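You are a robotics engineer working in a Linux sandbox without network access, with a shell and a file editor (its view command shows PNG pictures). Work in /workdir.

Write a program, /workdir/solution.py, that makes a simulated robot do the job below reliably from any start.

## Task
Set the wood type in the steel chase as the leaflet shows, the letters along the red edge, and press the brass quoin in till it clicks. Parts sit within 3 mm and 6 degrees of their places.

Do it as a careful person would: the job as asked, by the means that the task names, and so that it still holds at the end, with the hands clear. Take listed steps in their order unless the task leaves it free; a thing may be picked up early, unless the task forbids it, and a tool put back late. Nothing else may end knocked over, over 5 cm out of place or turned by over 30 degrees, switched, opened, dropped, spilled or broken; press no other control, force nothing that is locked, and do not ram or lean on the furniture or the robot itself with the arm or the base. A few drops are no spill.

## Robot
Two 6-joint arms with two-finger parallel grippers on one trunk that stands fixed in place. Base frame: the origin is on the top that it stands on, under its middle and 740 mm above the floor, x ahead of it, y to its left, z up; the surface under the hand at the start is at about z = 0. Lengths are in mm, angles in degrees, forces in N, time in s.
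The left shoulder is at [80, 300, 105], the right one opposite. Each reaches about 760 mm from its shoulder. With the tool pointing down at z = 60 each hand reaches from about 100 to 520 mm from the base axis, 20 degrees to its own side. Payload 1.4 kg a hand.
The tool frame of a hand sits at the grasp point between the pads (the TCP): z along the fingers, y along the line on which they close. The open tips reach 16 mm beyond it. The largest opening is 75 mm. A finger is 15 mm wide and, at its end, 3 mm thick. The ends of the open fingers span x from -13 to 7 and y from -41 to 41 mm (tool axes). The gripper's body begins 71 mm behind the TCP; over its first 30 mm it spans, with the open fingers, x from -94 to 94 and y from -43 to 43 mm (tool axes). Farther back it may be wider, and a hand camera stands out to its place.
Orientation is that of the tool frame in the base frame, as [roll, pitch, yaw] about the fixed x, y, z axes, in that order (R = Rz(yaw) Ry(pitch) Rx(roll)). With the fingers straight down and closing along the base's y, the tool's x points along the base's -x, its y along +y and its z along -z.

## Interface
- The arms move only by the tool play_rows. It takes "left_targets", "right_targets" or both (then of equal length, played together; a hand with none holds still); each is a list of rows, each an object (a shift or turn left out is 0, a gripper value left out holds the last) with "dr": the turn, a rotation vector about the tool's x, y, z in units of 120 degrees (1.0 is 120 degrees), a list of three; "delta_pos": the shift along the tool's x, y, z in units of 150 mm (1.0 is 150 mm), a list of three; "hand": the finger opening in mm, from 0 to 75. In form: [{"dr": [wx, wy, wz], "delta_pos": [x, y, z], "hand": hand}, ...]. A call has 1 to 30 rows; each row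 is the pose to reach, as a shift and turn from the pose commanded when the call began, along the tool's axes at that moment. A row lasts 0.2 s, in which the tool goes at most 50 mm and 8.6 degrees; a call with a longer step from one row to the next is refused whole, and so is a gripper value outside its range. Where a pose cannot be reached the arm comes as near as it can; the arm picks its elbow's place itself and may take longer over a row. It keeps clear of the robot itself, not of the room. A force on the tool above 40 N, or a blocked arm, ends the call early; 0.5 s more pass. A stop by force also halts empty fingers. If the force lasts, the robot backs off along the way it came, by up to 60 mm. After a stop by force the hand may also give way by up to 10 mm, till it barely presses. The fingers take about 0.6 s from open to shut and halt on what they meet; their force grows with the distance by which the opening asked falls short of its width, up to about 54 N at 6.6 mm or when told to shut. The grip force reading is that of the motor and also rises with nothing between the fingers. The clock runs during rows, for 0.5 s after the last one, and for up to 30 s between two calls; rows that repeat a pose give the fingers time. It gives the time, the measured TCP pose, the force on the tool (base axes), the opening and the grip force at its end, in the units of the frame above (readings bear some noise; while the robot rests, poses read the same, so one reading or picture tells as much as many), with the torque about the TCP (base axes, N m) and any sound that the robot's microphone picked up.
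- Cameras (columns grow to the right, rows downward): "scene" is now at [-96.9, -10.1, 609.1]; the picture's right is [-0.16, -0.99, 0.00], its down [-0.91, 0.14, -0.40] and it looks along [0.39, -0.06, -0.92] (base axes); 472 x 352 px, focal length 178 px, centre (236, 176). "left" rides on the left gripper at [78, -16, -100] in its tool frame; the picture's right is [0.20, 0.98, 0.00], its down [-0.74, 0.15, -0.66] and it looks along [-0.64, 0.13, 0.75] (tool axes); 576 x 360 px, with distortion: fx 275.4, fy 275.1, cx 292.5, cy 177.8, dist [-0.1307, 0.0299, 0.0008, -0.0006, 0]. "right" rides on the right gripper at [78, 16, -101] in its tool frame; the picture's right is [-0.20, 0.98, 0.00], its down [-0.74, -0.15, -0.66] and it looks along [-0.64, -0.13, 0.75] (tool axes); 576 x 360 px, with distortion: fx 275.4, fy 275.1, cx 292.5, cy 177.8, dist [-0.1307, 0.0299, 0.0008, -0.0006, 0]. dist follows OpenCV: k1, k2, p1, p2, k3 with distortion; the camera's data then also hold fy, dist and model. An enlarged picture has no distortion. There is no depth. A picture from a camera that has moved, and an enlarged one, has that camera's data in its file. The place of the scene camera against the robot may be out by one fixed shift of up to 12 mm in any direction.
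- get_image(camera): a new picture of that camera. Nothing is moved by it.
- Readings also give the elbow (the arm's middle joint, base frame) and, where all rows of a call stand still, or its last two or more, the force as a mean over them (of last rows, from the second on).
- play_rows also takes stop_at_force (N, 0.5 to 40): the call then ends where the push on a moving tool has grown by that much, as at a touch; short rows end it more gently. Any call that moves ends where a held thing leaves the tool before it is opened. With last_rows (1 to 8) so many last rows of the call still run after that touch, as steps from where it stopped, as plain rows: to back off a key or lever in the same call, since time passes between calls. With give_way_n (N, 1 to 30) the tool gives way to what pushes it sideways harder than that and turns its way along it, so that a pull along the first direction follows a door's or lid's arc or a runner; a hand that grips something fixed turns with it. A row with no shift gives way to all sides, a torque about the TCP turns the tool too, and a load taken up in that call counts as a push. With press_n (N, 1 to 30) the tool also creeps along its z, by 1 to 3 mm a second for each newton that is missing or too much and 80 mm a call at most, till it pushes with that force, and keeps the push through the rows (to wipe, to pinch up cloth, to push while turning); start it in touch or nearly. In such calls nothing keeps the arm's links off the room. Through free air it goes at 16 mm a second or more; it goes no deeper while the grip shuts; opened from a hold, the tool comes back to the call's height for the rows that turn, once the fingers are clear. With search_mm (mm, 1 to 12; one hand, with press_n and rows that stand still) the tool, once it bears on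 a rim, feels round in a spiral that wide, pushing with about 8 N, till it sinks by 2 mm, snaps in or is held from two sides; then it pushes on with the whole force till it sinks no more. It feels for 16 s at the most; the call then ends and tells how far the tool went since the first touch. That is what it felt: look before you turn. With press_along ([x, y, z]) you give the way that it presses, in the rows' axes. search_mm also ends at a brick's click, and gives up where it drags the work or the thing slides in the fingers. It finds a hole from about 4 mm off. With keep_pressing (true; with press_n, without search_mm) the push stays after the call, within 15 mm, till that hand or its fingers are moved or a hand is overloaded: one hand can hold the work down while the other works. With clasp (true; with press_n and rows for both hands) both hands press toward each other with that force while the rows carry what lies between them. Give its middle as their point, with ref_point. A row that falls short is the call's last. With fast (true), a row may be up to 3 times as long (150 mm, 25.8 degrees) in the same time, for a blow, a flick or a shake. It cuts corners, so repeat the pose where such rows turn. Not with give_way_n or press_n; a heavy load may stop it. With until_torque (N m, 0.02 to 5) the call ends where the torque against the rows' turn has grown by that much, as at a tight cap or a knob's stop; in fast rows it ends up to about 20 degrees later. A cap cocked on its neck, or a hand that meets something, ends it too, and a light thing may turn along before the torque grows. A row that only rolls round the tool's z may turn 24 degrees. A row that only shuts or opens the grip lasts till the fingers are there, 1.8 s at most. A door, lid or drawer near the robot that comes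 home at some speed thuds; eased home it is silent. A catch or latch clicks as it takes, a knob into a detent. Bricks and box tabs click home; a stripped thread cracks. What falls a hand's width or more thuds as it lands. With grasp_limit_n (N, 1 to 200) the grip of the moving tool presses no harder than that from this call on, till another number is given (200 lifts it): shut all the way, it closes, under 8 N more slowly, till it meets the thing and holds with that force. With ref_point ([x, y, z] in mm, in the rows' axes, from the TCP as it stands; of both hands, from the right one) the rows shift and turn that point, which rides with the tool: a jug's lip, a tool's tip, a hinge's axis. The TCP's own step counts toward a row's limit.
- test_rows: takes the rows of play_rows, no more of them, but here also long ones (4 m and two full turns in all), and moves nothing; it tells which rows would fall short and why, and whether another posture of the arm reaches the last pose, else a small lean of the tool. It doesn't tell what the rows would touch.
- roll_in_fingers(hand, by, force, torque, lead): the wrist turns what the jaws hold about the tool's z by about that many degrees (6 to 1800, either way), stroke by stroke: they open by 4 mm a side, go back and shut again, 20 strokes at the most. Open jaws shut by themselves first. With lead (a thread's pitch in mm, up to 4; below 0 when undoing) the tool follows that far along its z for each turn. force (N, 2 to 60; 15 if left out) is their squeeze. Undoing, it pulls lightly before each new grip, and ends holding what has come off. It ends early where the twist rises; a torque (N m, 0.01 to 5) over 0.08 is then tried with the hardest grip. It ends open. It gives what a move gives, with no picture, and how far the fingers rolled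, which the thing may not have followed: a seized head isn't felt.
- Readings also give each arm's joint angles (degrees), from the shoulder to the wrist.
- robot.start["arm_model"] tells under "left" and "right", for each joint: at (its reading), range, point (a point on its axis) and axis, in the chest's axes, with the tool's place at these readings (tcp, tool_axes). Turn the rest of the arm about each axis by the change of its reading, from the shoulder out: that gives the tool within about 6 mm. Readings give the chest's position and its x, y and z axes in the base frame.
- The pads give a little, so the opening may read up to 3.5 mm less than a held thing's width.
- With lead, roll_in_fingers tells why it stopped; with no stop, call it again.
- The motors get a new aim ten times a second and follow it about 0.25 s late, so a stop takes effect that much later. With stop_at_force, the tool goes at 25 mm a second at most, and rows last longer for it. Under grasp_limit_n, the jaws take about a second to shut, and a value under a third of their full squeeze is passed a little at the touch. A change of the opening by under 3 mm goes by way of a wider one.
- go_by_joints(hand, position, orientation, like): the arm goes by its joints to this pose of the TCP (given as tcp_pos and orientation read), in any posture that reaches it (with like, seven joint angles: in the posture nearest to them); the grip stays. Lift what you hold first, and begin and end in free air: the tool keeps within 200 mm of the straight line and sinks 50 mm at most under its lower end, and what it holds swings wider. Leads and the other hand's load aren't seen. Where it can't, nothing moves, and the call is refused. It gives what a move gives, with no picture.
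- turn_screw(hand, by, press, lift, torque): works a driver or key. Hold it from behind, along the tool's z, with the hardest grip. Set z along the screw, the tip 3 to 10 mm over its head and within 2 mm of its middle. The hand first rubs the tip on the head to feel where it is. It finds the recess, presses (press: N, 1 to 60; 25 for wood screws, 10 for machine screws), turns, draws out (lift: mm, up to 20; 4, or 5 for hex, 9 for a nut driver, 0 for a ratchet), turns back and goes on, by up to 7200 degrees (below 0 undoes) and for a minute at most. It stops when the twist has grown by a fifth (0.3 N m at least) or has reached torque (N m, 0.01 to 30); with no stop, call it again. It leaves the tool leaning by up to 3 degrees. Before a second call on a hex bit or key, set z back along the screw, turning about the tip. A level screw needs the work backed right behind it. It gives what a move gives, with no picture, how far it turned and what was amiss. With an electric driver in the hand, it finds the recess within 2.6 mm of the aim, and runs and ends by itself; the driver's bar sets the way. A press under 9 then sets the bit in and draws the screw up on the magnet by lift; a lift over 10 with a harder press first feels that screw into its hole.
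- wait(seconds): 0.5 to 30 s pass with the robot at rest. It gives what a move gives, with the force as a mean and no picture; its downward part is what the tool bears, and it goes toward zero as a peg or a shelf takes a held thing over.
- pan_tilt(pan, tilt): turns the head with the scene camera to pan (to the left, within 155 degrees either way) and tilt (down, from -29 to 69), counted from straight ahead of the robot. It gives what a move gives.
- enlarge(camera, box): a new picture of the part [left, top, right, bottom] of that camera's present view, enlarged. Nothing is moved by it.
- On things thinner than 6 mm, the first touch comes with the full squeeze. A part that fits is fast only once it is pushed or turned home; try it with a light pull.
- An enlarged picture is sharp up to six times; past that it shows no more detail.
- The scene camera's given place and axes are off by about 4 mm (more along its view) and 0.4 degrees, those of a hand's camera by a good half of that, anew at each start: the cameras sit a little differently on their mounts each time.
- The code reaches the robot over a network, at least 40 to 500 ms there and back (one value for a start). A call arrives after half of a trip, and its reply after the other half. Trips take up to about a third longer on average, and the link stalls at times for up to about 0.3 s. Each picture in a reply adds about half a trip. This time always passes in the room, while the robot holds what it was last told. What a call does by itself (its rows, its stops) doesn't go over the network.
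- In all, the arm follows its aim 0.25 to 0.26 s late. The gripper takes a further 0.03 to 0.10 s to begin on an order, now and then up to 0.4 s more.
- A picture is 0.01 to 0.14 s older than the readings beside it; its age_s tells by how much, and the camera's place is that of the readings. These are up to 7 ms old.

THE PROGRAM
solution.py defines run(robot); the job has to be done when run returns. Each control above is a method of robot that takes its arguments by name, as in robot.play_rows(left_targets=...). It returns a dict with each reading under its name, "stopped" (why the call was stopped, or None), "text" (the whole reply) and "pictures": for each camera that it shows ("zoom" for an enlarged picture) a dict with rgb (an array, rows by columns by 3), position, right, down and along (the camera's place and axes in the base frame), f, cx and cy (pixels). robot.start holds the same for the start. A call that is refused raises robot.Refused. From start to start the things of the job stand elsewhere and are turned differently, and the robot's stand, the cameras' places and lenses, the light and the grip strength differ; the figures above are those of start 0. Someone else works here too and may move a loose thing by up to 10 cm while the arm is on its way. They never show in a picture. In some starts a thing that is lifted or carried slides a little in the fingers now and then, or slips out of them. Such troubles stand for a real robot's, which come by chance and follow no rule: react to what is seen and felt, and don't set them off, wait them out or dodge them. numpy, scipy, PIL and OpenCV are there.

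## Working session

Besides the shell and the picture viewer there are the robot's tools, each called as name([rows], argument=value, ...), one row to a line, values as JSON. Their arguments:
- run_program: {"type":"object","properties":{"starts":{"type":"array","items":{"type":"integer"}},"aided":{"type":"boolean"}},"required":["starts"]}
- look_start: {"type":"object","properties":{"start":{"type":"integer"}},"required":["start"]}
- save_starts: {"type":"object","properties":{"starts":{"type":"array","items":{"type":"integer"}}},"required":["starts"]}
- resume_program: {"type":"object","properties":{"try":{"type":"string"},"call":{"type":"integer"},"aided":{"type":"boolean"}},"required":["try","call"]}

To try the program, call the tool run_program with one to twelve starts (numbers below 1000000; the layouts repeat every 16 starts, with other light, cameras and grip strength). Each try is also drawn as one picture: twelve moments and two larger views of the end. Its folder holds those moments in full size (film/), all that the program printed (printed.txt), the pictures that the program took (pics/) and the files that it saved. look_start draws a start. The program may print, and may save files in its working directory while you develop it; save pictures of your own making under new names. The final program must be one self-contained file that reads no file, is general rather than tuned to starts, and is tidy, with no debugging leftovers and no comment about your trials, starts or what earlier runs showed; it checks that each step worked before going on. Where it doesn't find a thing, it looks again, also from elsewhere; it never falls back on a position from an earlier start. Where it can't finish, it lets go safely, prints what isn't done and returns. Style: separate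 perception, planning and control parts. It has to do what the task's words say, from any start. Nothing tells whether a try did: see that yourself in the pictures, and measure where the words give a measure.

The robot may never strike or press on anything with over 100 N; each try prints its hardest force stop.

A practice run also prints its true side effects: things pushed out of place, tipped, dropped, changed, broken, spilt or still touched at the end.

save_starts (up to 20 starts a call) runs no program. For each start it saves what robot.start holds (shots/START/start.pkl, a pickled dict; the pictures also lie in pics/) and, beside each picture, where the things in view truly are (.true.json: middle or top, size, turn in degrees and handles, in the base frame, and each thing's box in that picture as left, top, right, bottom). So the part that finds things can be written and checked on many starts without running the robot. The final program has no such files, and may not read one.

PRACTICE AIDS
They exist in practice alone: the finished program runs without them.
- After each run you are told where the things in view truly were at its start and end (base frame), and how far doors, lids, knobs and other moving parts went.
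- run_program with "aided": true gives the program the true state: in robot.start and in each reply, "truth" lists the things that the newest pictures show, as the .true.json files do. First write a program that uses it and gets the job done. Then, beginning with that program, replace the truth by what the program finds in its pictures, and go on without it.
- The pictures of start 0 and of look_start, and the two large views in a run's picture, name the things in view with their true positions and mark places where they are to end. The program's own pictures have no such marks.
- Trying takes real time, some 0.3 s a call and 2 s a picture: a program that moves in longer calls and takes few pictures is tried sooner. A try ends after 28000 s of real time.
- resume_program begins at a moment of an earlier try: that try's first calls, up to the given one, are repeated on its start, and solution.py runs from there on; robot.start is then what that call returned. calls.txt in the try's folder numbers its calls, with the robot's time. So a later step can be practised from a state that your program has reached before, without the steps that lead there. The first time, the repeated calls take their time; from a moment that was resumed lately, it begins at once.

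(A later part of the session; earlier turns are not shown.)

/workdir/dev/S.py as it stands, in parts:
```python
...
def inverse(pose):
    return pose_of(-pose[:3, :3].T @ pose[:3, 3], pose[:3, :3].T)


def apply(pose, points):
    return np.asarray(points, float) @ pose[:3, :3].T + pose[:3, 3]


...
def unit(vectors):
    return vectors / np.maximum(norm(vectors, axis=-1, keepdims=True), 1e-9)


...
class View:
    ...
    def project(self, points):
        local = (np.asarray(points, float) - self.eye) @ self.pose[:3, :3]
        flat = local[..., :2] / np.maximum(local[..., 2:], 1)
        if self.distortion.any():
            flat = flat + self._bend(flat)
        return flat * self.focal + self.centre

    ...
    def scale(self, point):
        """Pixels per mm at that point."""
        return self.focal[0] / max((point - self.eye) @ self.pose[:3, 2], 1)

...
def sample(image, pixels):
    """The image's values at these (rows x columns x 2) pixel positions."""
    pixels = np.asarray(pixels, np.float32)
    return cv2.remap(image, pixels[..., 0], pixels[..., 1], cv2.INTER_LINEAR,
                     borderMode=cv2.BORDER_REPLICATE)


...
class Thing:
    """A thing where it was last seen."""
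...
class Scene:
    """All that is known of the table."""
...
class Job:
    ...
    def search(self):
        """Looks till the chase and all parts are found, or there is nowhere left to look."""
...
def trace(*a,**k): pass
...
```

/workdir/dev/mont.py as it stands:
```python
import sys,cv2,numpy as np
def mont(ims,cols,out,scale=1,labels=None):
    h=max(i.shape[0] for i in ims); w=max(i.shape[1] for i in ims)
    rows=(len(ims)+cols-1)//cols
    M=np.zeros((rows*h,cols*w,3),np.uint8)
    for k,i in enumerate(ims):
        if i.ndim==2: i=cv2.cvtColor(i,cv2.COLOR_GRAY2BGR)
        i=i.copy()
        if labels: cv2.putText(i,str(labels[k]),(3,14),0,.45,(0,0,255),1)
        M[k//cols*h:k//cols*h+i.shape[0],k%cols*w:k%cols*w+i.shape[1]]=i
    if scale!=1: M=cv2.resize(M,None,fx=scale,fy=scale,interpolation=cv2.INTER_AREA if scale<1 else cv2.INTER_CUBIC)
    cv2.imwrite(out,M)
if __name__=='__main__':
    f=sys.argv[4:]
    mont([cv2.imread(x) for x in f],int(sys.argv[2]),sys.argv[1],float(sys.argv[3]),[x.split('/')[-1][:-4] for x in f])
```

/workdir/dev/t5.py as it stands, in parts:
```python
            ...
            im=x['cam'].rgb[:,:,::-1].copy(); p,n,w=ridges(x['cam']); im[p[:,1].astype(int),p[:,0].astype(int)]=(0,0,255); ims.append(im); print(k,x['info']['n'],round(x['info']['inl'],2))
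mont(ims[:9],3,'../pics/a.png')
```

run_program(starts=[32,33,34,36,37,38])

```text
start 32: the program ran to its end; ended at 985 s after 640 calls; force stops 0; side effects: none; picture: runs/020_start32/film.png
truly, at the start (base frame, mm): letter y block middle [425.0, -210.0, 18.0], turned 26.0 degrees; letter k block middle [179.0, 131.0, 18.0], turned 104.0 degrees; letter o block middle [151.0, -305.0, 12.0], turned 167.0 degrees; letter o block middle [112.0, -38.0, 12.0], turned -54.0 degrees; letter p block middle [158.0, -235.0, 16.0], turned 141.0 degrees; letter s block middle [429.0, -263.0, 18.0], turned -133.0 degrees; bat block middle [281.0, -292.0, 18.0], turned -113.0 degrees; word block middle [309.0, 249.0, 18.0], turned 72.0 degrees; pumpkin block middle [221.0, -211.0, 18.0], turned -4.0 degrees; spacing strip middle [420.0, 65.0, 15.0], turned 176.0 degrees; spacing strip middle [340.0, -438.0, 15.0], turned 130.0 degrees; spring quoin middle [168.0, 65.0, 16.0], turned 33.0 degrees; type project board middle [315.0, -105.0, 3.0], turned -90.0 degrees; steel chase middle [265.0, -105.0, 12.0], turned -90.0 degrees; type leaflet middle [590.0, -105.0, 133.0], turned -90.0 degrees
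truly, at the end (base frame, mm): letter y block middle [296.0, -56.0, 21.0], turned -90.0 degrees; letter k block middle [296.0, -78.0, 21.0], turned -90.0 degrees; letter o block middle [296.0, -119.0, 21.0], turned -90.0 degrees; letter o block middle [296.0, -99.0, 21.0], turned 90.0 degrees; letter p block middle [296.0, -138.0, 21.0], turned -90.0 degrees; letter s block middle [296.0, -156.0, 21.0], turned -90.0 degrees; bat block middle [259.0, -62.0, 21.0], turned -90.0 degrees; word block middle [259.0, -107.0, 21.0], turned -90.0 degrees; pumpkin block middle [259.0, -149.0, 21.0], turned -90.0 degrees; spacing strip middle [278.0, -105.0, 18.0], turned 90.0 degrees; spacing strip middle [240.0, -105.0, 18.0], turned -90.0 degrees; spring quoin middle [228.0, -105.0, 19.0], turned 90.0 degrees; steel chase middle [265.0, -105.0, 12.0], turned -90.0 degrees; type project board middle [315.0, -105.0, 3.0], turned -90.0 degrees; type leaflet middle [590.0, -105.0, 133.0], turned -90.0 degrees
Going on after this: the fingers met something at the O.
Going on after this: the right arm can't reach the O.
Going on after this: no hand can take hold of the O.
Going on after this: no hand can take hold of the strip.
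The forme is set, and the quoin has clicked.
calls 640 cpu 64

start 33: the program ran to its end; ended at 1300 s after 804 calls; force stops 0; side effects: none; picture: runs/020_start33/film.png
truly, at the start (base frame, mm): letter y block middle [249.0, -539.0, 18.0], turned 99.0 degrees; letter k block middle [148.0, -66.0, 14.0], turned -154.0 degrees; letter o block middle [383.0, -344.0, 18.0], turned 9.0 degrees; letter o block middle [358.0, -141.0, 18.0], turned -159.0 degrees; letter p block middle [432.0, -221.0, 18.0], turned -84.0 degrees; letter s block middle [433.0, -163.0, 18.0], turned -175.0 degrees; bat block middle [171.0, -480.0, 18.0], turned -148.0 degrees; word block middle [196.0, 183.0, 18.0], turned -168.0 degrees; pumpkin block middle [332.0, -400.0, 18.0], turned -91.0 degrees; spacing strip middle [421.0, -24.0, 15.0], turned -54.0 degrees; spacing strip middle [409.0, -456.0, 15.0], turned 43.0 degrees; spring quoin middle [157.0, 65.0, 14.0], turned -73.0 degrees; type project board middle [315.0, -205.0, 3.0], turned -90.0 degrees; type leaflet middle [592.0, -245.0, 133.0], turned -90.0 degrees; steel chase middle [265.0, -205.0, 12.0], turned -90.0 degrees
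truly, at the end (base frame, mm): letter y block middle [296.0, -156.0, 21.0], turned -90.0 degrees; letter k block middle [296.0, -178.0, 21.0], turned -90.0 degrees; letter o block middle [296.0, -219.0, 21.0], turned 90.0 degrees; letter o block middle [296.0, -199.0, 21.0], turned -90.0 degrees; letter p block middle [296.0, -238.0, 21.0], turned -90.0 degrees; letter s block middle [296.0, -257.0, 21.0], turned -90.0 degrees; bat block middle [259.0, -162.0, 21.0], turned -90.0 degrees; word block middle [259.0, -207.0, 21.0], turned -90.0 degrees; pumpkin block middle [259.0, -249.0, 21.0], turned -90.0 degrees; spacing strip middle [278.0, -205.0, 18.0], turned -90.0 degrees; spacing strip middle [409.0, -456.0, 15.0], turned 43.0 degrees; spring quoin middle [156.0, 65.0, 14.0], turned -73.0 degrees; steel chase middle [265.0, -205.0, 12.0], turned -90.0 degrees; type project board middle [315.0, -205.0, 3.0], turned -90.0 degrees; type leaflet middle [592.0, -245.0, 133.0], turned -90.0 degrees
Going on after this: no hand can take hold of the strip.
Going on after this: no hand can take hold of the strip.
Going on after this: no hand can take hold of the strip.
Not done. Not set: strip, quoin
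calls 804 cpu 2906

start 34: the program ran to its end; ended at 759 s after 537 calls; force stops 0; side effects: none; picture: runs/020_start34/film.png
truly, at the start (base frame, mm): letter y block middle [266.0, -288.0, 18.0], turned 27.0 degrees; letter k block middle [262.0, 213.0, 18.0], turned -52.0 degrees; letter o block middle [158.0, -101.0, 16.0], turned -49.0 degrees; letter o block middle [182.0, 231.0, 18.0], turned -104.0 degrees; letter p block middle [365.0, 112.0, 18.0], turned -170.0 degrees; letter s block middle [107.0, -129.0, 12.0], turned -63.0 degrees; bat block middle [112.0, 33.0, 12.0], turned 25.0 degrees; word block middle [451.0, -17.0, 18.0], turned 82.0 degrees; pumpkin block middle [444.0, -93.0, 18.0], turned 172.0 degrees; spacing strip middle [383.0, 208.0, 15.0], turned 136.0 degrees; spacing strip middle [136.0, -207.0, 13.0], turned 27.0 degrees; spring quoin middle [301.0, 353.0, 16.0], turned -174.0 degrees; type project board middle [315.0, -5.0, 3.0], turned -90.0 degrees; steel chase middle [265.0, -5.0, 12.0], turned -90.0 degrees; type leaflet middle [590.0, -5.0, 133.0], turned -90.0 degrees
truly, at the end (base frame, mm): letter y block middle [296.0, 44.0, 21.0], turned -90.0 degrees; letter k block middle [296.0, 22.0, 21.0], turned -90.0 degrees; letter o block middle [296.0, 1.0, 21.0], turned -90.0 degrees; letter o block middle [296.0, -19.0, 21.0], turned -90.0 degrees; letter p block middle [296.0, -38.0, 21.0], turned -90.0 degrees; letter s block middle [296.0, -56.0, 21.0], turned -90.0 degrees; bat block middle [259.0, 38.0, 21.0], turned -90.0 degrees; word block middle [259.0, -7.0, 21.0], turned -90.0 degrees; pumpkin block middle [259.0, -49.0, 21.0], turned -90.0 degrees; spacing strip middle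 [278.0, -5.0, 18.0], turned 90.0 degrees; spacing strip middle [240.0, -5.0, 18.0], turned 90.0 degrees; spring quoin middle [228.0, -5.0, 19.0], turned 90.0 degrees; steel chase middle [265.0, -5.0, 12.0], turned -90.0 degrees; type project board middle [315.0, -5.0, 3.0], turned -90.0 degrees
Going on after this: the O slipped out of the left hand.
The forme is set, and the quoin has clicked.
calls 537 cpu 45

start 36: the program ran to its end; ended at 408 s after 279 calls; force stops 0; side effects: none; picture: runs/020_start36/film.png
truly, at the start (base frame, mm): letter y block middle [169.0, 238.0, 18.0], turned 28.0 degrees; letter k block middle [451.0, -35.0, 18.0], turned 105.0 degrees; letter o block middle [152.0, 106.0, 15.0], turned 80.0 degrees; letter p block middle [348.0, 303.0, 18.0], turned -113.0 degrees; letter s block middle [432.0, 96.0, 18.0], turned 1.0 degrees; bat block middle [318.0, -166.0, 18.0], turned -4.0 degrees; word block middle [419.0, 330.0, 18.0], turned -133.0 degrees; pumpkin block middle [171.0, -229.0, 18.0], turned 14.0 degrees; spacing strip middle [308.0, 493.0, 15.0], turned -110.0 degrees; spacing strip middle [366.0, 113.0, 15.0], turned -114.0 degrees; spring quoin middle [364.0, 452.0, 16.0], turned 94.0 degrees; type project board middle [315.0, 95.0, 3.0], turned -90.0 degrees; steel chase middle [265.0, 95.0, 12.0], turned -90.0 degrees; type leaflet middle [590.0, 86.0, 133.0], turned -92.0 degrees
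truly, at the end (base frame, mm): letter y block middle [296.0, 144.0, 21.0], turned -90.0 degrees; letter k block middle [295.0, 122.0, 21.0], turned -90.0 degrees; letter o block middle [296.0, 101.0, 21.0], turned 90.0 degrees; letter o block middle [296.0, 81.0, 21.0], turned 90.0 degrees; letter p block middle [296.0, 62.0, 21.0], turned -90.0 degrees; letter s block middle [346.0, 234.0, 18.0], turned 0.0 degrees; bat block middle [318.0, -166.0, 18.0], turned -4.0 degrees; word block middle [419.0, 330.0, 18.0], turned -133.0 degrees; pumpkin block middle [171.0, -229.0, 18.0], turned 14.0 degrees; spacing strip middle [308.0, 493.0, 15.0], turned -110.0 degrees; spacing strip middle [366.0, 113.0, 15.0], turned -114.0 degrees; spring quoin middle [364.0, 452.0, 16.0], turned 94.0 degrees; steel chase middle [265.0, 95.0, 12.0], turned -90.0 degrees; type project board middle [315.0, 95.0, 3.0], turned -90.0 degrees
Not done. Not set: S, strip, bat, word, pumpkin, strip, quoin
calls 279 cpu 61

start 37: the program ran to its end; ended at 732 s after 516 calls; force stops 0; side effects: none; picture: runs/020_start37/film.png
truly, at the start (base frame, mm): letter y block middle [112.0, -131.0, 12.0], turned -46.0 degrees; letter k block middle [237.0, 217.0, 18.0], turned 174.0 degrees; letter o block middle [166.0, -131.0, 18.0], turned 21.0 degrees; letter o block middle [444.0, 172.0, 18.0], turned -73.0 degrees; letter p block middle [151.0, 146.0, 15.0], turned -82.0 degrees; letter s block middle [367.0, -291.0, 18.0], turned 7.0 degrees; bat block middle [291.0, -149.0, 18.0], turned -143.0 degrees; word block middle [430.0, 98.0, 18.0], turned 133.0 degrees; pumpkin block middle [197.0, -351.0, 18.0], turned -144.0 degrees; spacing strip middle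 [324.0, 345.0, 15.0], turned -121.0 degrees; spacing strip middle [408.0, 20.0, 15.0], turned -29.0 degrees; spring quoin middle [280.0, 99.0, 16.0], turned -172.0 degrees; type project board middle [315.0, -5.0, 3.0], turned -90.0 degrees; steel chase middle [265.0, -5.0, 12.0], turned -90.0 degrees; type leaflet middle [582.0, 1.0, 133.0], turned -90.0 degrees
truly, at the end (base frame, mm): letter y block middle [296.0, 44.0, 21.0], turned -90.0 degrees; letter k block middle [296.0, 22.0, 21.0], turned -90.0 degrees; letter o block middle [296.0, 1.0, 21.0], turned 90.0 degrees; letter o block middle [296.0, -19.0, 21.0], turned -90.0 degrees; letter p block middle [296.0, -38.0, 21.0], turned -90.0 degrees; letter s block middle [296.0, -56.0, 21.0], turned -90.0 degrees; bat block middle [259.0, 38.0, 21.0], turned -90.0 degrees; word block middle [259.0, -7.0, 21.0], turned -90.0 degrees; pumpkin block middle [259.0, -49.0, 21.0], turned -90.0 degrees; spacing strip middle [240.0, -4.0, 18.0], turned 90.0 degrees; spacing strip middle [278.0, -4.0, 18.0], turned -90.0 degrees; spring quoin middle [228.0, -5.0, 19.0], turned 90.0 degrees; steel chase middle [265.0, -5.0, 12.0], turned -90.0 degrees; type project board middle [315.0, -5.0, 3.0], turned -90.0 degrees
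Going on after this: the right arm was stopped: out of reach.
The forme is set, and the quoin has clicked.
calls 516 cpu 67

start 38: the program ran to its end; ended at 1405 s after 1053 calls; force stops 0; side effects: none; picture: runs/020_start38/film.png
truly, at the start (base frame, mm): letter k block middle [188.0, 2.0, 18.0], turned 90.0 degrees; letter o block middle [449.0, -88.0, 18.0], turned -151.0 degrees; letter p block middle [398.0, -215.0, 18.0], turned 9.0 degrees; letter s block middle [317.0, -423.0, 18.0], turned -96.0 degrees; bat block middle [402.0, -375.0, 18.0], turned 41.0 degrees; word block middle [307.0, 306.0, 16.0], turned 44.0 degrees; pumpkin block middle [157.0, -297.0, 16.0], turned -146.0 degrees; spacing strip middle [190.0, 154.0, 15.0], turned 179.0 degrees; spacing strip middle [376.0, -276.0, 15.0], turned -172.0 degrees; spring quoin middle [183.0, 234.0, 16.0], turned -15.0 degrees; type project board middle [315.0, -105.0, 3.0], turned -90.0 degrees; steel chase middle [265.0, -105.0, 12.0], turned -90.0 degrees; type leaflet middle [588.0, -92.0, 133.0], turned -88.0 degrees
truly, at the end (base frame, mm): letter y block middle [296.0, -56.0, 21.0], turned -90.0 degrees; letter k block middle [296.0, -78.0, 21.0], turned -90.0 degrees; letter o block middle [296.0, -119.0, 21.0], turned -90.0 degrees; letter o block middle [296.0, -99.0, 21.0], turned -90.0 degrees; letter p block middle [296.0, -138.0, 21.0], turned -90.0 degrees; letter s block middle [296.0, -157.0, 21.0], turned -90.0 degrees; bat block middle [259.0, -63.0, 21.0], turned -90.0 degrees; word block middle [307.0, 306.0, 16.0], turned 44.0 degrees; pumpkin block middle [157.0, -297.0, 16.0], turned -146.0 degrees; spacing strip middle [190.0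, 154.0, 15.0], turned 179.0 degrees; spacing strip middle [278.0, -105.0, 18.0], turned -90.0 degrees; spring quoin middle [183.0, 234.0, 16.0], turned -15.0 degrees; steel chase middle [266.0, -105.0, 12.0], turned -90.0 degrees; type project board middle [315.0, -105.0, 3.0], turned -90.0 degrees; type leaflet middle [588.0, -92.0, 133.0], turned -88.0 degrees
Not done. Not set: word, pumpkin, strip, quoin
calls 1053 cpu 141
```

```bash
cd /workdir; grep -h SOUND runs/020_*/trace.txt | sort | uniq -c; for s in 36; do grep -v "settle\|look \|flat/raised\|fit_held\| chase \| held " runs/020_start$s/trace.txt | tail -60 | cut -c1-200; done
```

```text
      1 [511] SOUND heard: snap 
      1 [532] SOUND heard: snap 
      1 [635] SOUND heard: snap 
[218] step 5 S None 0 
[218] == move S [355. 242.  16.] left set 1.7 lean 0 
[221] inspect S 0.91 [   0.     0.2    0.     0.     0.  -179.5] #36
[221] step 5 S None 0 
[221] == move S [355. 242.  16.] left [354. 243.  16.] 6.2 lean 0 
[224] inspect S 0.93 [ -0.   -0.1  -0.   -0.   -0.  179.6] #37
[224] step 5 S None 0 
[224] == move S [355. 242.  16.] left set 1.7 lean 0 
[227] inspect S 0.91 [   0.     0.1    0.     0.     0.  -179.7] #38
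[227] step 5 S None 0 
[227] == move S [355. 242.  16.] left [354. 243.  16.] 6.2 lean 0 
[230] inspect S 0.93 [ -0.   -0.2  -0.    0.   -0.  179.6] #39
[230] step 5 S None 0 
[230] == move S [355. 242.  16.] left set 1.7 lean 0 
[233] inspect S 0.91 [   0.     0.2    0.    -0.     0.  -179.6] #40
[233] step 5 S None 0 
[233] == move S [355. 242.  16.] left [354. 243.  16.] 6.2 lean 0 
[236] inspect S 0.93 [ -0.   -0.1  -0.    0.   -0.  179.7] #41
[236] step 5 S None 0 
[236] == move S [355. 242.  16.] left set 1.7 lean 0 
[239] inspect S 0.91 [   0.     0.1    0.     0.     0.  -179.3] #42
[239] step 5 S None 0 
[239] == move S [355. 242.  16.] left [354. 243.  16.] 6.2 lean 0 
[242] inspect S 0.92 [ -0.   -0.1   0.   -0.    0.  179.3] #43
[242] step 5 S None 0 
[242] == move S [355. 242.  16.] left set 1.7 lean 0 
[245] inspect S 0.91 [   0.     0.1    0.     0.    -0.  -179.6] #44
[245] step 5 S None 0 
[245] == move S [355. 242.  16.] left [354. 243.  16.] 6.2 lean 0 
[248] inspect S 0.93 [ -0.1  -0.2  -0.   -0.   -0.  179.6] #45
[248] step 5 S None 0 
[248] == move S [355. 242.  16.] left set 1.7 lean 0 
[251] inspect S 0.91 [   0.1    0.2    0.     0.     0.  -179.5] #46
[251] step 5 S None 0 
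[251] == move S [355. 242.  16.] left [354. 243.  16.] 6.2 lean 0 
[254] inspect S 0.93 [ -0.1  -0.2  -0.   -0.   -0.  179.5] #47
[254] step 5 S None 0 
[254] == move S [355. 242.  16.] left set 1.7 lean 0 
[257] inspect S 0.91 [   0.     0.1    0.     0.     0.  -179.4] #48
[257] step 5 S None 0 
[257] == move S [355. 242.  16.] left [354. 243.  16.] 6.2 lean 0 
[260] inspect S 0.92 [ -0.1  -0.2  -0.   -0.   -0.  179.5] #49
[260] step 5 S None 0 
[260] == move S [355. 242.  16.] left set 1.7 lean 0 
[263] inspect S 0.91 [   0.1    0.3    0.     0.     0.  -179.3] #50
[263] step 5 S None 0 
[263] == move S [355. 242.  16.] left [354. 243.  16.] 6.2 lean 0 
[266] inspect S 0.92 [ -0.1  -0.1   0.   -0.    0.  179.3] #51
[266] step 5 S None 0 
[266] == move S [355. 242.  16.] left set 1.7 lean 0 
[269] inspect S 0.91 [   0.1    0.1   -0.     0.    -0.  -179.4] #52
[269] step 5 S None 0 
[269] == move S [355. 242.  16.] left [354. 243.  16.] 6.2 lean 0 
[272] inspect S 0.93 [ -0.1  -0.2  -0.   -0.   -0.  179.4] #53
[272] step 5 S None 0 
[272] == move S [355. 242.  16.] left set 1.7 lean 0 
[275] inspect S 0.91 [   0.     0.2    0.     0.     0.  -179.7] #54
[275] step 5 S None 0 
[275] == move S [355. 242.  16.] left [354. 243.  16.] 6.2 lean 0 
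[278] inspect S 0.93 [ -0.   -0.2  -0.   -0.   -0.  179.7] #55
```

```bash
cd /workdir; for s in 33; do grep -v "settle\|look \|flat/raised\|fit_held\| chase \| held " runs/020_start$s/trace.txt | grep -v "^\[[0-9]\{2,3\}\] \(down\|gripped\|check\|pushed\|deeper\)" | awk 'NR<30 || /strip|survey|scan/' | cut -c1-160 | head -90; done
```

```text
[25] seed [ 358. -135.   20.] 0.99 O 0.87 [ 361. -135.   16.] 0 
[25] seed [ 433. -157.   20.] 0.99 S 0.84 [ 436. -157.   16.] 0 
[25] seed [145. 106.  20.] 0.98 quoin 0.77 [159.  70.  15.] 11 
[25] seed [ 431. -214.   20.] 0.98 P 0.88 [ 435. -216.   16.] 0 
[25] seed [184. 180.  20.] 0.97 word 0.87 [199. 189.  16.] 0 
[25] seed [400.   9.  20.] 0.92 strip 0.67 [424. -18.  15.] 0 
[25] seed [ 334. -380.   20.] 0.85 bat 0.59 [ 335. -397.   16.] 0 
[25] seed [144. -64.  20.] 0.8 K 0.89 [151. -60.  13.] 18 
[25] seed [156. -84.  20.] 0.21 K 0.42 [145. -70.  10.] 0 
[25] survey 20 ['Y', 'O', 'strip', 'pumpkin'] #1
[47] seed [ 392. -346.   20.] 0.86 O 0.87 [ 386. -338.   16.] 0 
[47] seed [ 265. -524.   20.] 0.21 quoin 0.0 [ 298. -564.   16.] 0 
[47] seed [156. -85.  20.] 0.2 K 0.38 [144. -68.  10.] 0 
[47] survey 20 ['Y', 'strip', 'pumpkin'] #2
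[69] seed [ 409. -447.   20.] 0.98 strip 0.72 [ 416. -455.   10.] 90 
[69] seed [156. -85.  20.] 0.18 K 0.32 [147. -71.  10.] 0 
[69] survey 20 ['Y', 'pumpkin'] #3
[72] fingers right [-2.4  0.6  1.1] 
[76] seed [156. 143.  20.] 0.43 word 0.01 [175. 167.  16.] 0 
[76] seed [157. 169.  20.] 0.41 pumpkin 0.36 [174. 183.  16.] 0 
[76] scan [ 98. 220.   6.] 1 ['Y', 'pumpkin'] #4
[79] seed [ 159. -268.   20.] 0.28 bat 0.21 [ 146. -260.   10.] 0 
[79] scan [  98. -200.    6.] 1 ['Y', 'pumpkin'] #5
[82] seed [ 177. -468.   20.] 0.98 bat 0.88 [ 174. -475.   16.] 0 
[82] seed [ 154. -449.   20.] 0.32 bat 0.12 [ 158. -461.   14.] 11 
[82] seed [ 147. -488.   20.] 0.27 P 0.37 [ 163. -476.   15.] 20 
[82] seed [ 155. -505.   20.] 0.23 word 0.09 [ 173. -479.   16.] 0 
[82] seed [ 156. -424.   20.] 0.22 bat 0.02 [ 171. -435.   16.] 0 
[82] seed [ 156. -392.   20.] 0.22 Y 0.08 [ 162. -382.   15.] 18 
[82] scan [  98. -480.    6.] 1 ['Y', 'pumpkin'] #6
[85] scan [ 248. -340.    6.] 1 ['Y', 'pumpkin'] #7
[93] scan [248. 220.   6.] 1 ['Y', 'pumpkin'] #8
[97] scan [ 248. -200.    6.] 1 ['Y', 'pumpkin'] #9
[100] scan [98. 80.  6.] 1 ['Y', 'pumpkin'] #10
[103] scan [ 98. -60.   6.] 1 ['Y', 'pumpkin'] #11
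[106] scan [ 248. -480.    6.] 1 ['pumpkin'] #12
[109] scan [248.  80.   6.] 1 ['pumpkin'] #13
[112] scan [248. -60.   6.] 1 ['pumpkin'] #14
[116] scan [  98. -620.    6.] 1 ['pumpkin'] #15
[119] scan [ 398. -340.    6.] 1 ['pumpkin'] #16
[123] scan [398. 220.   6.] 1 ['pumpkin'] #17
[127] scan [ 398. -200.    6.] 1 ['pumpkin'] #18
[130] scan [ 248. -620.    6.] 1 ['pumpkin'] #19
[133] scan [ 398. -480.    6.] 1 ['pumpkin'] #20
[137] scan [398.  80.   6.] 1 ['pumpkin'] #21
[141] scan [398. -60.   6.] 1 ['pumpkin'] #22
[144] scan [ 398. -620.    6.] 1 ['pumpkin'] #23
[260] scan [ 437. -161.    6.] 1 ['pumpkin'] #51
[282] survey 20 ['pumpkin'] #52
[304] survey 20 ['pumpkin'] #53
[326] survey 20 ['pumpkin'] #54
[330] scan [ 98. 220.   6.] 1 ['pumpkin'] #55
[333] scan [  98. -200.    6.] 1 ['pumpkin'] #56
[336] scan [  98. -480.    6.] 1 ['pumpkin'] #57
[339] scan [ 248. -340.    6.] 1 ['pumpkin'] #58
[343] scan [248. 220.   6.] 1 ['pumpkin'] #59
[347] scan [ 248. -200.    6.] 1 ['pumpkin'] #60
[350] scan [98. 80.  6.] 1 ['pumpkin'] #61
[353] scan [ 98. -60.   6.] 1 ['pumpkin'] #62
[356] scan [ 248. -480.    6.] 1 ['pumpkin'] #63
[359] scan [248.  80.   6.] 1 ['pumpkin'] #64
[362] scan [248. -60.   6.] 1 ['pumpkin'] #65
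[366] scan [  98. -620.    6.] 1 ['pumpkin'] #66
[369] scan [ 398. -340.    6.] 1 ['pumpkin'] #67
[373] scan [398. 220.   6.] 1 ['pumpkin'] #68
[377] scan [ 398. -200.    6.] 1 ['pumpkin'] #69
[380] scan [ 248. -620.    6.] 1 ['pumpkin'] #70
[383] seed [ 458. -410.   20.] 0.17 strip 0.65 [ 412. -450.   15.] 0 
[383] scan [ 398. -480.    6.] 1 ['pumpkin'] #71
[387] scan [398.  80.   6.] 1 ['pumpkin'] #72
[391] scan [398. -60.   6.] 1 ['pumpkin'] #73
[394] scan [ 398. -620.    6.] 1 ['pumpkin'] #74
[419] step 6 strip None 0 
[419] == move strip [424. -18.  15.] right set 2.2 lean 0 
[422] inspect strip 0.75 [ 0.1  0.1  0.   0.  -0.   0. ] #81
[449] step 6 strip 11.6 0 
[457] step 6 strip 0.1 1 
[578] step 10 strip None 0 
[578] TROUBLE no hand can take hold of the strip 
[583] scan [ 276. -245.    6.] 1 ['strip'] #113
[609] survey 20 ['strip'] #116
[631] survey 20 ['strip'] #117
[653] seed [ 408. -447.   20.] 0.98 strip 0.72 [ 416. -455.   10.] 90 
[653] survey 20 [] #118
[653] step 10 strip None 0 
[653] TROUBLE no hand can take hold of the strip 
[658] scan [ 178. -437.    6.] 1 ['strip'] #119
[684] survey 20 ['strip'] #122
[706] survey 20 ['strip'] #123
[728] seed [ 409. -447.   20.] 0.98 strip 0.72 [ 416. -455.   10.] 90 
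```

```bash
cd /workdir; grep -v "settle\|look \|flat/raised\|fit_held\| chase \| held " runs/020_start38/trace.txt | grep "seed \[ *\(2[6-9]\|3[0-4]\).\. *\(2[6-9]\|3[0-4]\)\|survey\|word" | cut -c1-160 | head -40; python3 dev/m.py runs/020_start38 1; cat dev/m.py
```

```text
[25] seed [288. 275.  20.] 0.71 bat 0.51 [295. 292.  15.] 14 
[25] survey 20 ['Y', 'O', 'S', 'word', 'pumpkin'] #1
[47] survey 20 ['Y', 'O', 'word', 'pumpkin'] #2
[69] survey 20 ['Y', 'O', 'word', 'pumpkin'] #3
[76] seed [148. 202.  20.] 0.2 word 0.14 [148. 226.  14.] 8 
[76] scan [ 90. 169.   6.] 1 ['Y', 'O', 'word', 'pumpkin'] #4
[85] seed [298. 326.  20.] 0.4 K 0.5 [311. 310.  10.] 0 
[85] seed [332. 301.  20.] 0.28 P 0.31 [319. 302.  13.] 13 
[85] scan [240. 309.   6.] 1 ['Y', 'O', 'word', 'pumpkin'] #5
[89] scan [ 240. -251.    6.] 1 ['Y', 'O', 'word', 'pumpkin'] #6
[93] scan [  90. -111.    6.] 1 ['Y', 'O', 'word', 'pumpkin'] #7
[97] scan [ 240. -391.    6.] 1 ['O', 'word', 'pumpkin'] #8
[101] scan [240. 169.   6.] 1 ['O', 'word', 'pumpkin'] #9
[105] scan [  90. -531.    6.] 1 ['O', 'word', 'pumpkin'] #10
[109] scan [ 240. -111.    6.] 1 ['O', 'word', 'pumpkin'] #11
[112] scan [90. 29.  6.] 1 ['O', 'word', 'pumpkin'] #12
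[116] scan [ 240. -531.    6.] 1 ['word', 'pumpkin'] #13
[119] scan [240.  29.   6.] 1 ['word', 'pumpkin'] #14
[123] seed [332. 300.  20.] 0.7 P 0.54 [318. 306.  10.] 0 
[123] scan [390. 309.   6.] 1 ['word', 'pumpkin'] #15
[127] scan [ 390. -251.    6.] 1 ['word', 'pumpkin'] #16
[130] scan [ 390. -391.    6.] 1 ['word', 'pumpkin'] #17
[134] scan [390. 169.   6.] 1 ['word', 'pumpkin'] #18
[138] scan [ 390. -111.    6.] 1 ['word', 'pumpkin'] #19
[141] scan [ 390. -531.    6.] 1 ['word', 'pumpkin'] #20
[145] scan [390.  29.   6.] 1 ['word', 'pumpkin'] #21
[275] seed [ 145. -436.   20.] 0.19 word 0.24 [ 123. -419.   10.] 0 
[487] scan [270. -69.   6.] 1 ['word'] #82
[490] check word 0.15 [-0.2  2.7  0.  -0.  -0.   1.1] #84
[512] survey 20 ['word'] #85
[534] survey 20 ['word'] #86
[556] survey 20 ['word'] #87
[560] seed [146. 123.  20.] 0.5 word 0.03 [140. 119.  10.] 0 
[560] scan [ 90. 169.   6.] 1 ['word'] #88
[565] seed [295. 326.  20.] 0.36 pumpkin 0.48 [311. 307.  13.] 9 
[565] scan [240. 309.   6.] 1 ['word'] #89
[569] scan [ 240. -251.    6.] 1 ['word'] #90
[573] scan [  90. -111.    6.] 1 ['word'] #91
[577] scan [ 240. -391.    6.] 1 ['word'] #92
[581] scan [240. 169.   6.] 1 ['word'] #93
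import sys,cv2
from mont import mont
d=sys.argv[1]; ims=[cv2.resize(im,(576,round(im.shape[0]*576/im.shape[1]))) if len(sys.argv)>3 else im for n in sys.argv[2:] for im in [cv2.imread(f'/workdir/runs/{d}/dbg/{int(n):03d}.jpg')]]
H=max(i.shape[0] for i in ims); ims=[cv2.copyMakeBorder(i,0,H-i.shape[0],0,0,cv2.BORDER_CONSTANT) for i in ims]
mont(ims,min(2,len(ims)),'/workdir/pics/a.png',1)[ WARN:0@0.008] global loadsave.cpp:275 findDecoder imread_('/workdir/runs/runs/020_start38/dbg/001.jpg'): can't open/read file: check file path/integrity
Traceback (most recent call last):
  File "/workdir/dev/m.py", line 4, in <module>
    H=max(i.shape[0] for i in ims); ims=[cv2.copyMakeBorder(i,0,H-i.shape[0],0,0,cv2.BORDER_CONSTANT) for i in ims]
  File "/workdir/dev/m.py", line 4, in <genexpr>
    H=max(i.shape[0] for i in ims); ims=[cv2.copyMakeBorder(i,0,H-i.shape[0],0,0,cv2.BORDER_CONSTANT) for i in ims]
          ^^^^^^^
AttributeError: 'NoneType' object has no attribute 'shape'
```

```bash
cd /workdir; python3 dev/m.py 020_start38 1 3 5 15; cat src/p2_view.py | head -150
```

```text
# ======================================================================================
# Perception: pictures, and where they were taken
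# ======================================================================================

MAT_TONE = np.array([-0.4, 2.5, 0.0])


class View:
    """A picture with its lens and the pose of its camera."""

    def __init__(self, picture):
        self.rgb = picture["rgb"]
        self.size = np.array(self.rgb.shape[1::-1])
        self.focal = np.array([picture["f"], picture.get("fy", picture["f"])])
        self.centre = np.array([picture["cx"], picture["cy"]]) - 0.5
        self.distortion = np.array(picture.get("dist", np.zeros(5)), float)
        axes = np.array([picture["right"], picture["down"], picture["along"]], float).T
        self.pose = pose_of(picture["position"], Rotation.from_matrix(axes).as_matrix())
        self.clear = np.pad(np.ones(self.size[::-1] - 4, bool), 2)

    @property
    def eye(self):
        return self.pose[:3, 3]

    def _bend(self, flat):
        k1, k2, p1, p2, k3 = self.distortion
        x, y = flat[..., 0], flat[..., 1]
        r2 = np.minimum(x * x + y * y, 3)
        gain = r2 * (k1 + r2 * (k2 + r2 * k3))
        return np.stack([x * gain + 2 * p1 * x * y + p2 * (r2 + 2 * x * x),
                         y * gain + 2 * p2 * x * y + p1 * (r2 + 2 * y * y)], -1)

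    def project(self, points):
        local = (np.asarray(points, float) - self.eye) @ self.pose[:3, :3]
        flat = local[..., :2] / np.maximum(local[..., 2:], 1)
        if self.distortion.any():
            flat = flat + self._bend(flat)
        return flat * self.focal + self.centre

    def rays(self, pixels):
        """Directions of pixels in the camera's own axes."""
        bent = flat = (np.asarray(pixels, float) - self.centre) / self.focal
        for _ in range(10 if self.distortion.any() else 0):
            flat = bent - self._bend(flat)
        return np.concatenate([flat, np.ones_like(flat[..., :1])], -1)

    def on_level(self, pixels, height):
        """Where the rays of pixels meet the level plane at that height."""
        rays = self.rays(pixels) @ self.pose[:3, :3].T
        return self.eye + rays * (height - self.eye[2]) / np.minimum(rays[..., 2:], -1e-3)

    def shows(self, pixels):
        """Which pixels lie in the picture and aren't hidden by the robot."""
        columns, rows = np.moveaxis(np.clip(np.round(pixels), 0, self.size - 1).astype(int), -1, 0)
        return self.clear[rows, columns]

    def hide(self, points):
        """Marks the hull of these points as blocked from sight."""
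        corners = np.clip(self.project(points), -9000, 9000).astype(np.int32)
        self.clear = cv2.fillConvexPoly(self.clear.astype(np.uint8), cv2.convexHull(corners), 0) > 0

    def scale(self, point):
        """Pixels per mm at that point."""
        return self.focal[0] / max((point - self.eye) @ self.pose[:3, 2], 1)

    @cached_property
    def colours(self):
        return cv2.GaussianBlur(self.rgb.astype(np.float32), (0, 0), 0.7)

    @cached_property
    def raw_tones(self):
        return np.log(self.colours + 15) @ np.float32([[1, 0.17, 0.5], [0, 0.17, -1], [-1, 0.17, 0.5]])

    @cached_property
    def cast(self):
        """The colour cast, as judged by the mat."""
        few = self.raw_tones[::3, ::3].reshape(-1, 3)
        cool = few[(few[:, 0] < -0.12) & (few[:, 1] > 2.1)]
        return np.float32((np.median(cool, 0) - MAT_TONE) * [1, 0, 1]) if len(cool) > 0.02 * len(few) else 0

    @cached_property
    def tones(self):
        """Warmth, lightness and purpleness."""
        return self.raw_tones - self.cast

    @cached_property
    def blue(self):
        return is_blue(self.tones)


def match_exposure(tiles, whole):
    """Gives enlarged parts of a picture the exposure of the whole."""
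    for tile in tiles:
        small = cv2.resize(tile.rgb, (40, 30), interpolation=cv2.INTER_AREA)
        pixels = (np.dstack(np.meshgrid(np.arange(40), np.arange(30))) + 0.5) * tile.size / [40, 30]
        wanted = sample(whole.colours, tile.rays(pixels)[..., :2] * whole.focal + whole.centre)
        fair = np.maximum(small, wanted).max(2) < 235
        if fair.sum() > 20:
            tile.rgb = tile.rgb * np.float32(wanted[fair].mean(0) / small[fair].mean(0))


def top_view(views, low, high, height, scale):
    """Views from one eye, pieced together as a picture of the level area from low to high."""
    eye = views[0].eye
    columns, rows = ((np.array(high) - low)[::-1] * scale).astype(int)
    top = View({"rgb": np.zeros((rows, columns, 3), np.float32), "f": (eye[2] - height) * scale,
                "cx": (high[1] - eye[1]) * scale, "cy": (high[0] - eye[0]) * scale,
                "position": eye, "right": -EY, "down": -EX, "along": -EZ})
    ground = top.on_level(np.dstack(np.meshgrid(np.arange(columns), np.arange(rows))), height)
    shown = np.zeros((rows, columns), bool)
    for view in views:
        corners = view.size * box_corners([0, 0], [1, 1])
        reached = np.clip(top.project(view.on_level(corners, height)), 0, top.size).astype(int)
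        (left, upper), (right, lower) = (reached.min(0), reached.max(0)) if len(views) > 1 else ((0, 0), top.size)
        if left < right and upper < lower:
            area = np.s_[upper:lower, left:right]
            pixels = view.project(ground[area])
            taken = view.shows(pixels)
            painted = taken | ~shown[area] & ((pixels >= 0) & (pixels < view.size)).all(2)
            top.rgb[area][painted] = sample(view.rgb, pixels)[painted]
            shown[area] |= taken
    top.clear &= shown
    return top


def sample(image, pixels):
    """The image's values at these (rows x columns x 2) pixel positions."""
    pixels = np.asarray(pixels, np.float32)
    return cv2.remap(image, pixels[..., 0], pixels[..., 1], cv2.INTER_LINEAR,
                     borderMode=cv2.BORDER_REPLICATE)


def is_blue(tones):
    return tones[..., 0] < MAT_TONE[0] / 2


def finger_point(view, y):
    """The point of the finger that ends near this y, in a view that is posed in tool axes."""
    ys, zs = np.arange(y - 12, y + 12, 0.1), np.arange(2, 32, 0.1)
    pixels = view.project(np.stack(np.broadcast_arrays(APEX[0], ys[None], zs[:, None]), -1))
    light = sample(view.colours[..., 2], pixels)
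    dark = light < (np.percentile(light, 2) + np.median(light[-80:])) / 2
    if not dark[0].any():
        return None
    patches = cv2.connectedComponents(np.uint8(dark))[1]
    finger = patches == np.bincount(patches[0][dark[0]]).argmax()
    last = np.flatnonzero(np.r_[99, finger.sum(1)] > 12)[-1] - 1
    if last < 30 or finger[last - 20].sum() > 75 or is_blue(sample(view.tones, pixels))[last + 5:].mean() < 0.9:
        return None
    return np.array([APEX[0], ys[np.nonzero(finger[last - 6:last])[1]].mean(), zs[last]])
```

View /workdir/pics/a.png

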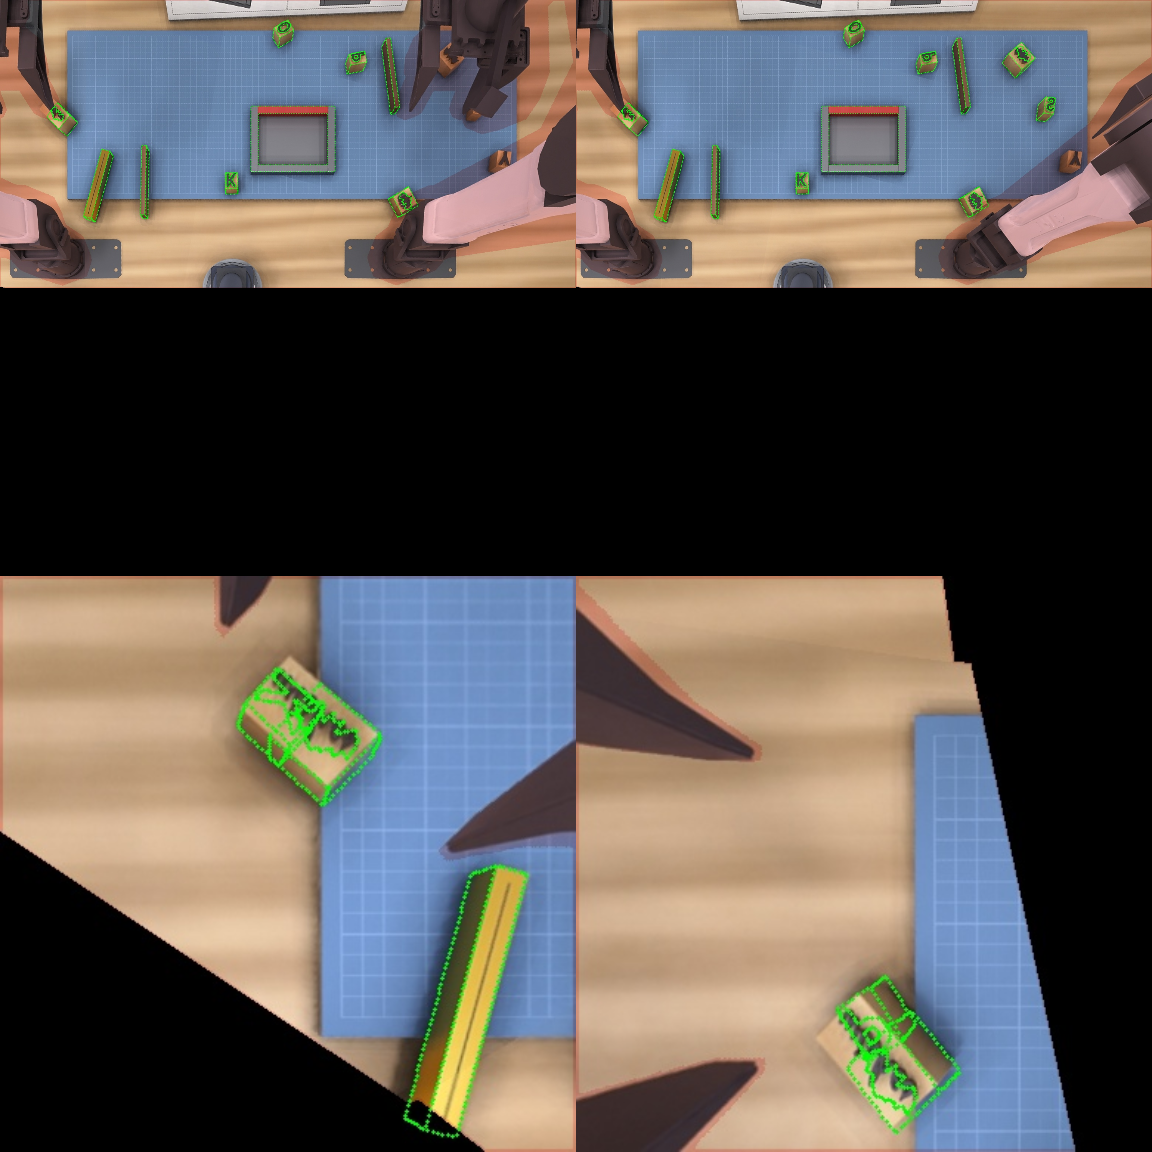

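```bash
cd /workdir
cat > dev/dump.py <<'E'
import pickle,glob,re,S,numpy as np
KI={k.name:k for k in S.KINDS+[S.CHASE]}
def load(run,n):
    a,v,things,sc=pickle.load(open(f'/workdir/runs/{run}/dbg/{int(n):03d}.pkl','rb'))
    v.rgb=v.rgb.astype(np.float32)
    things=[S.Thing(KI[k],p) for k,p in things]
    scene=None
    if sc:
        th=[S.Thing(KI[k],p,s) for k,p,s in sc[1]]
        ch=[t for t in th if t.kind is S.CHASE]; rest=[t for t in th if t.kind is not S.CHASE]; m=len(rest)-sc[2]
        scene=S.Scene(S.Mat(sc[0]),ch[0] if ch else None,rest[:m],rest[m:])
    return a,v,things,scene
def find(pattern,runs='0*'):
    for f in sorted(glob.glob(f'/workdir/runs/{runs}/trace.txt')):
        for l in open(f):
            m=re.search(r'#(\d+)$',l.strip())
            if m and re.search(pattern,l): yield f.split('/')[-2],int(m.group(1)),l.strip()
E
cd dev; python3 - <<'E'
import dump,S,cv2,numpy as np
ims=[]
L=list(dump.find(r'(inspect|check|held) S ','02*'))
L=[x for x in L if not('36' in x[0] and x[1]>38)]
for run,n,l in L:
    a,v,(t,),sc=dump.load(run,n)
    x,y=np.meshgrid(np.arange(-11,11,.125),np.arange(16,-16,-.125))
    px=v.project(S.apply(t.pose,np.dstack([x,y,np.full(x.shape,23.)])))
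    im=np.clip(S.sample(v.rgb,px),0,255).astype(np.uint8)[...,::-1].copy()
    o=t.kind.outlines[0]; 
    for p in o: cv2.circle(im,(int((p[0]+11)*8),int((16-p[1])*8)),1,(0,255,0),-1)
    e=S.unit(S.apply(S.inverse(t.pose),v.eye)-[0,0,23])
    cv2.putText(im,run[-2:]+' '+l.split()[1][:4]+' %.1f'%v.scale(t.middle),(2,12),0,.45,(0,0,255),1)
    cv2.putText(im,'%.2f %.2f'%(e[0],e[1]),(2,250),0,.45,(0,0,255),1)
    ims.append(im)
while len(ims)%9: ims.append(ims[0]*0)
cv2.imwrite('../pics/a.png',np.vstack([np.hstack(ims[i:i+9]) for i in range(0,len(ims),9)]))
print(len(L))
E
```

```text
29
```

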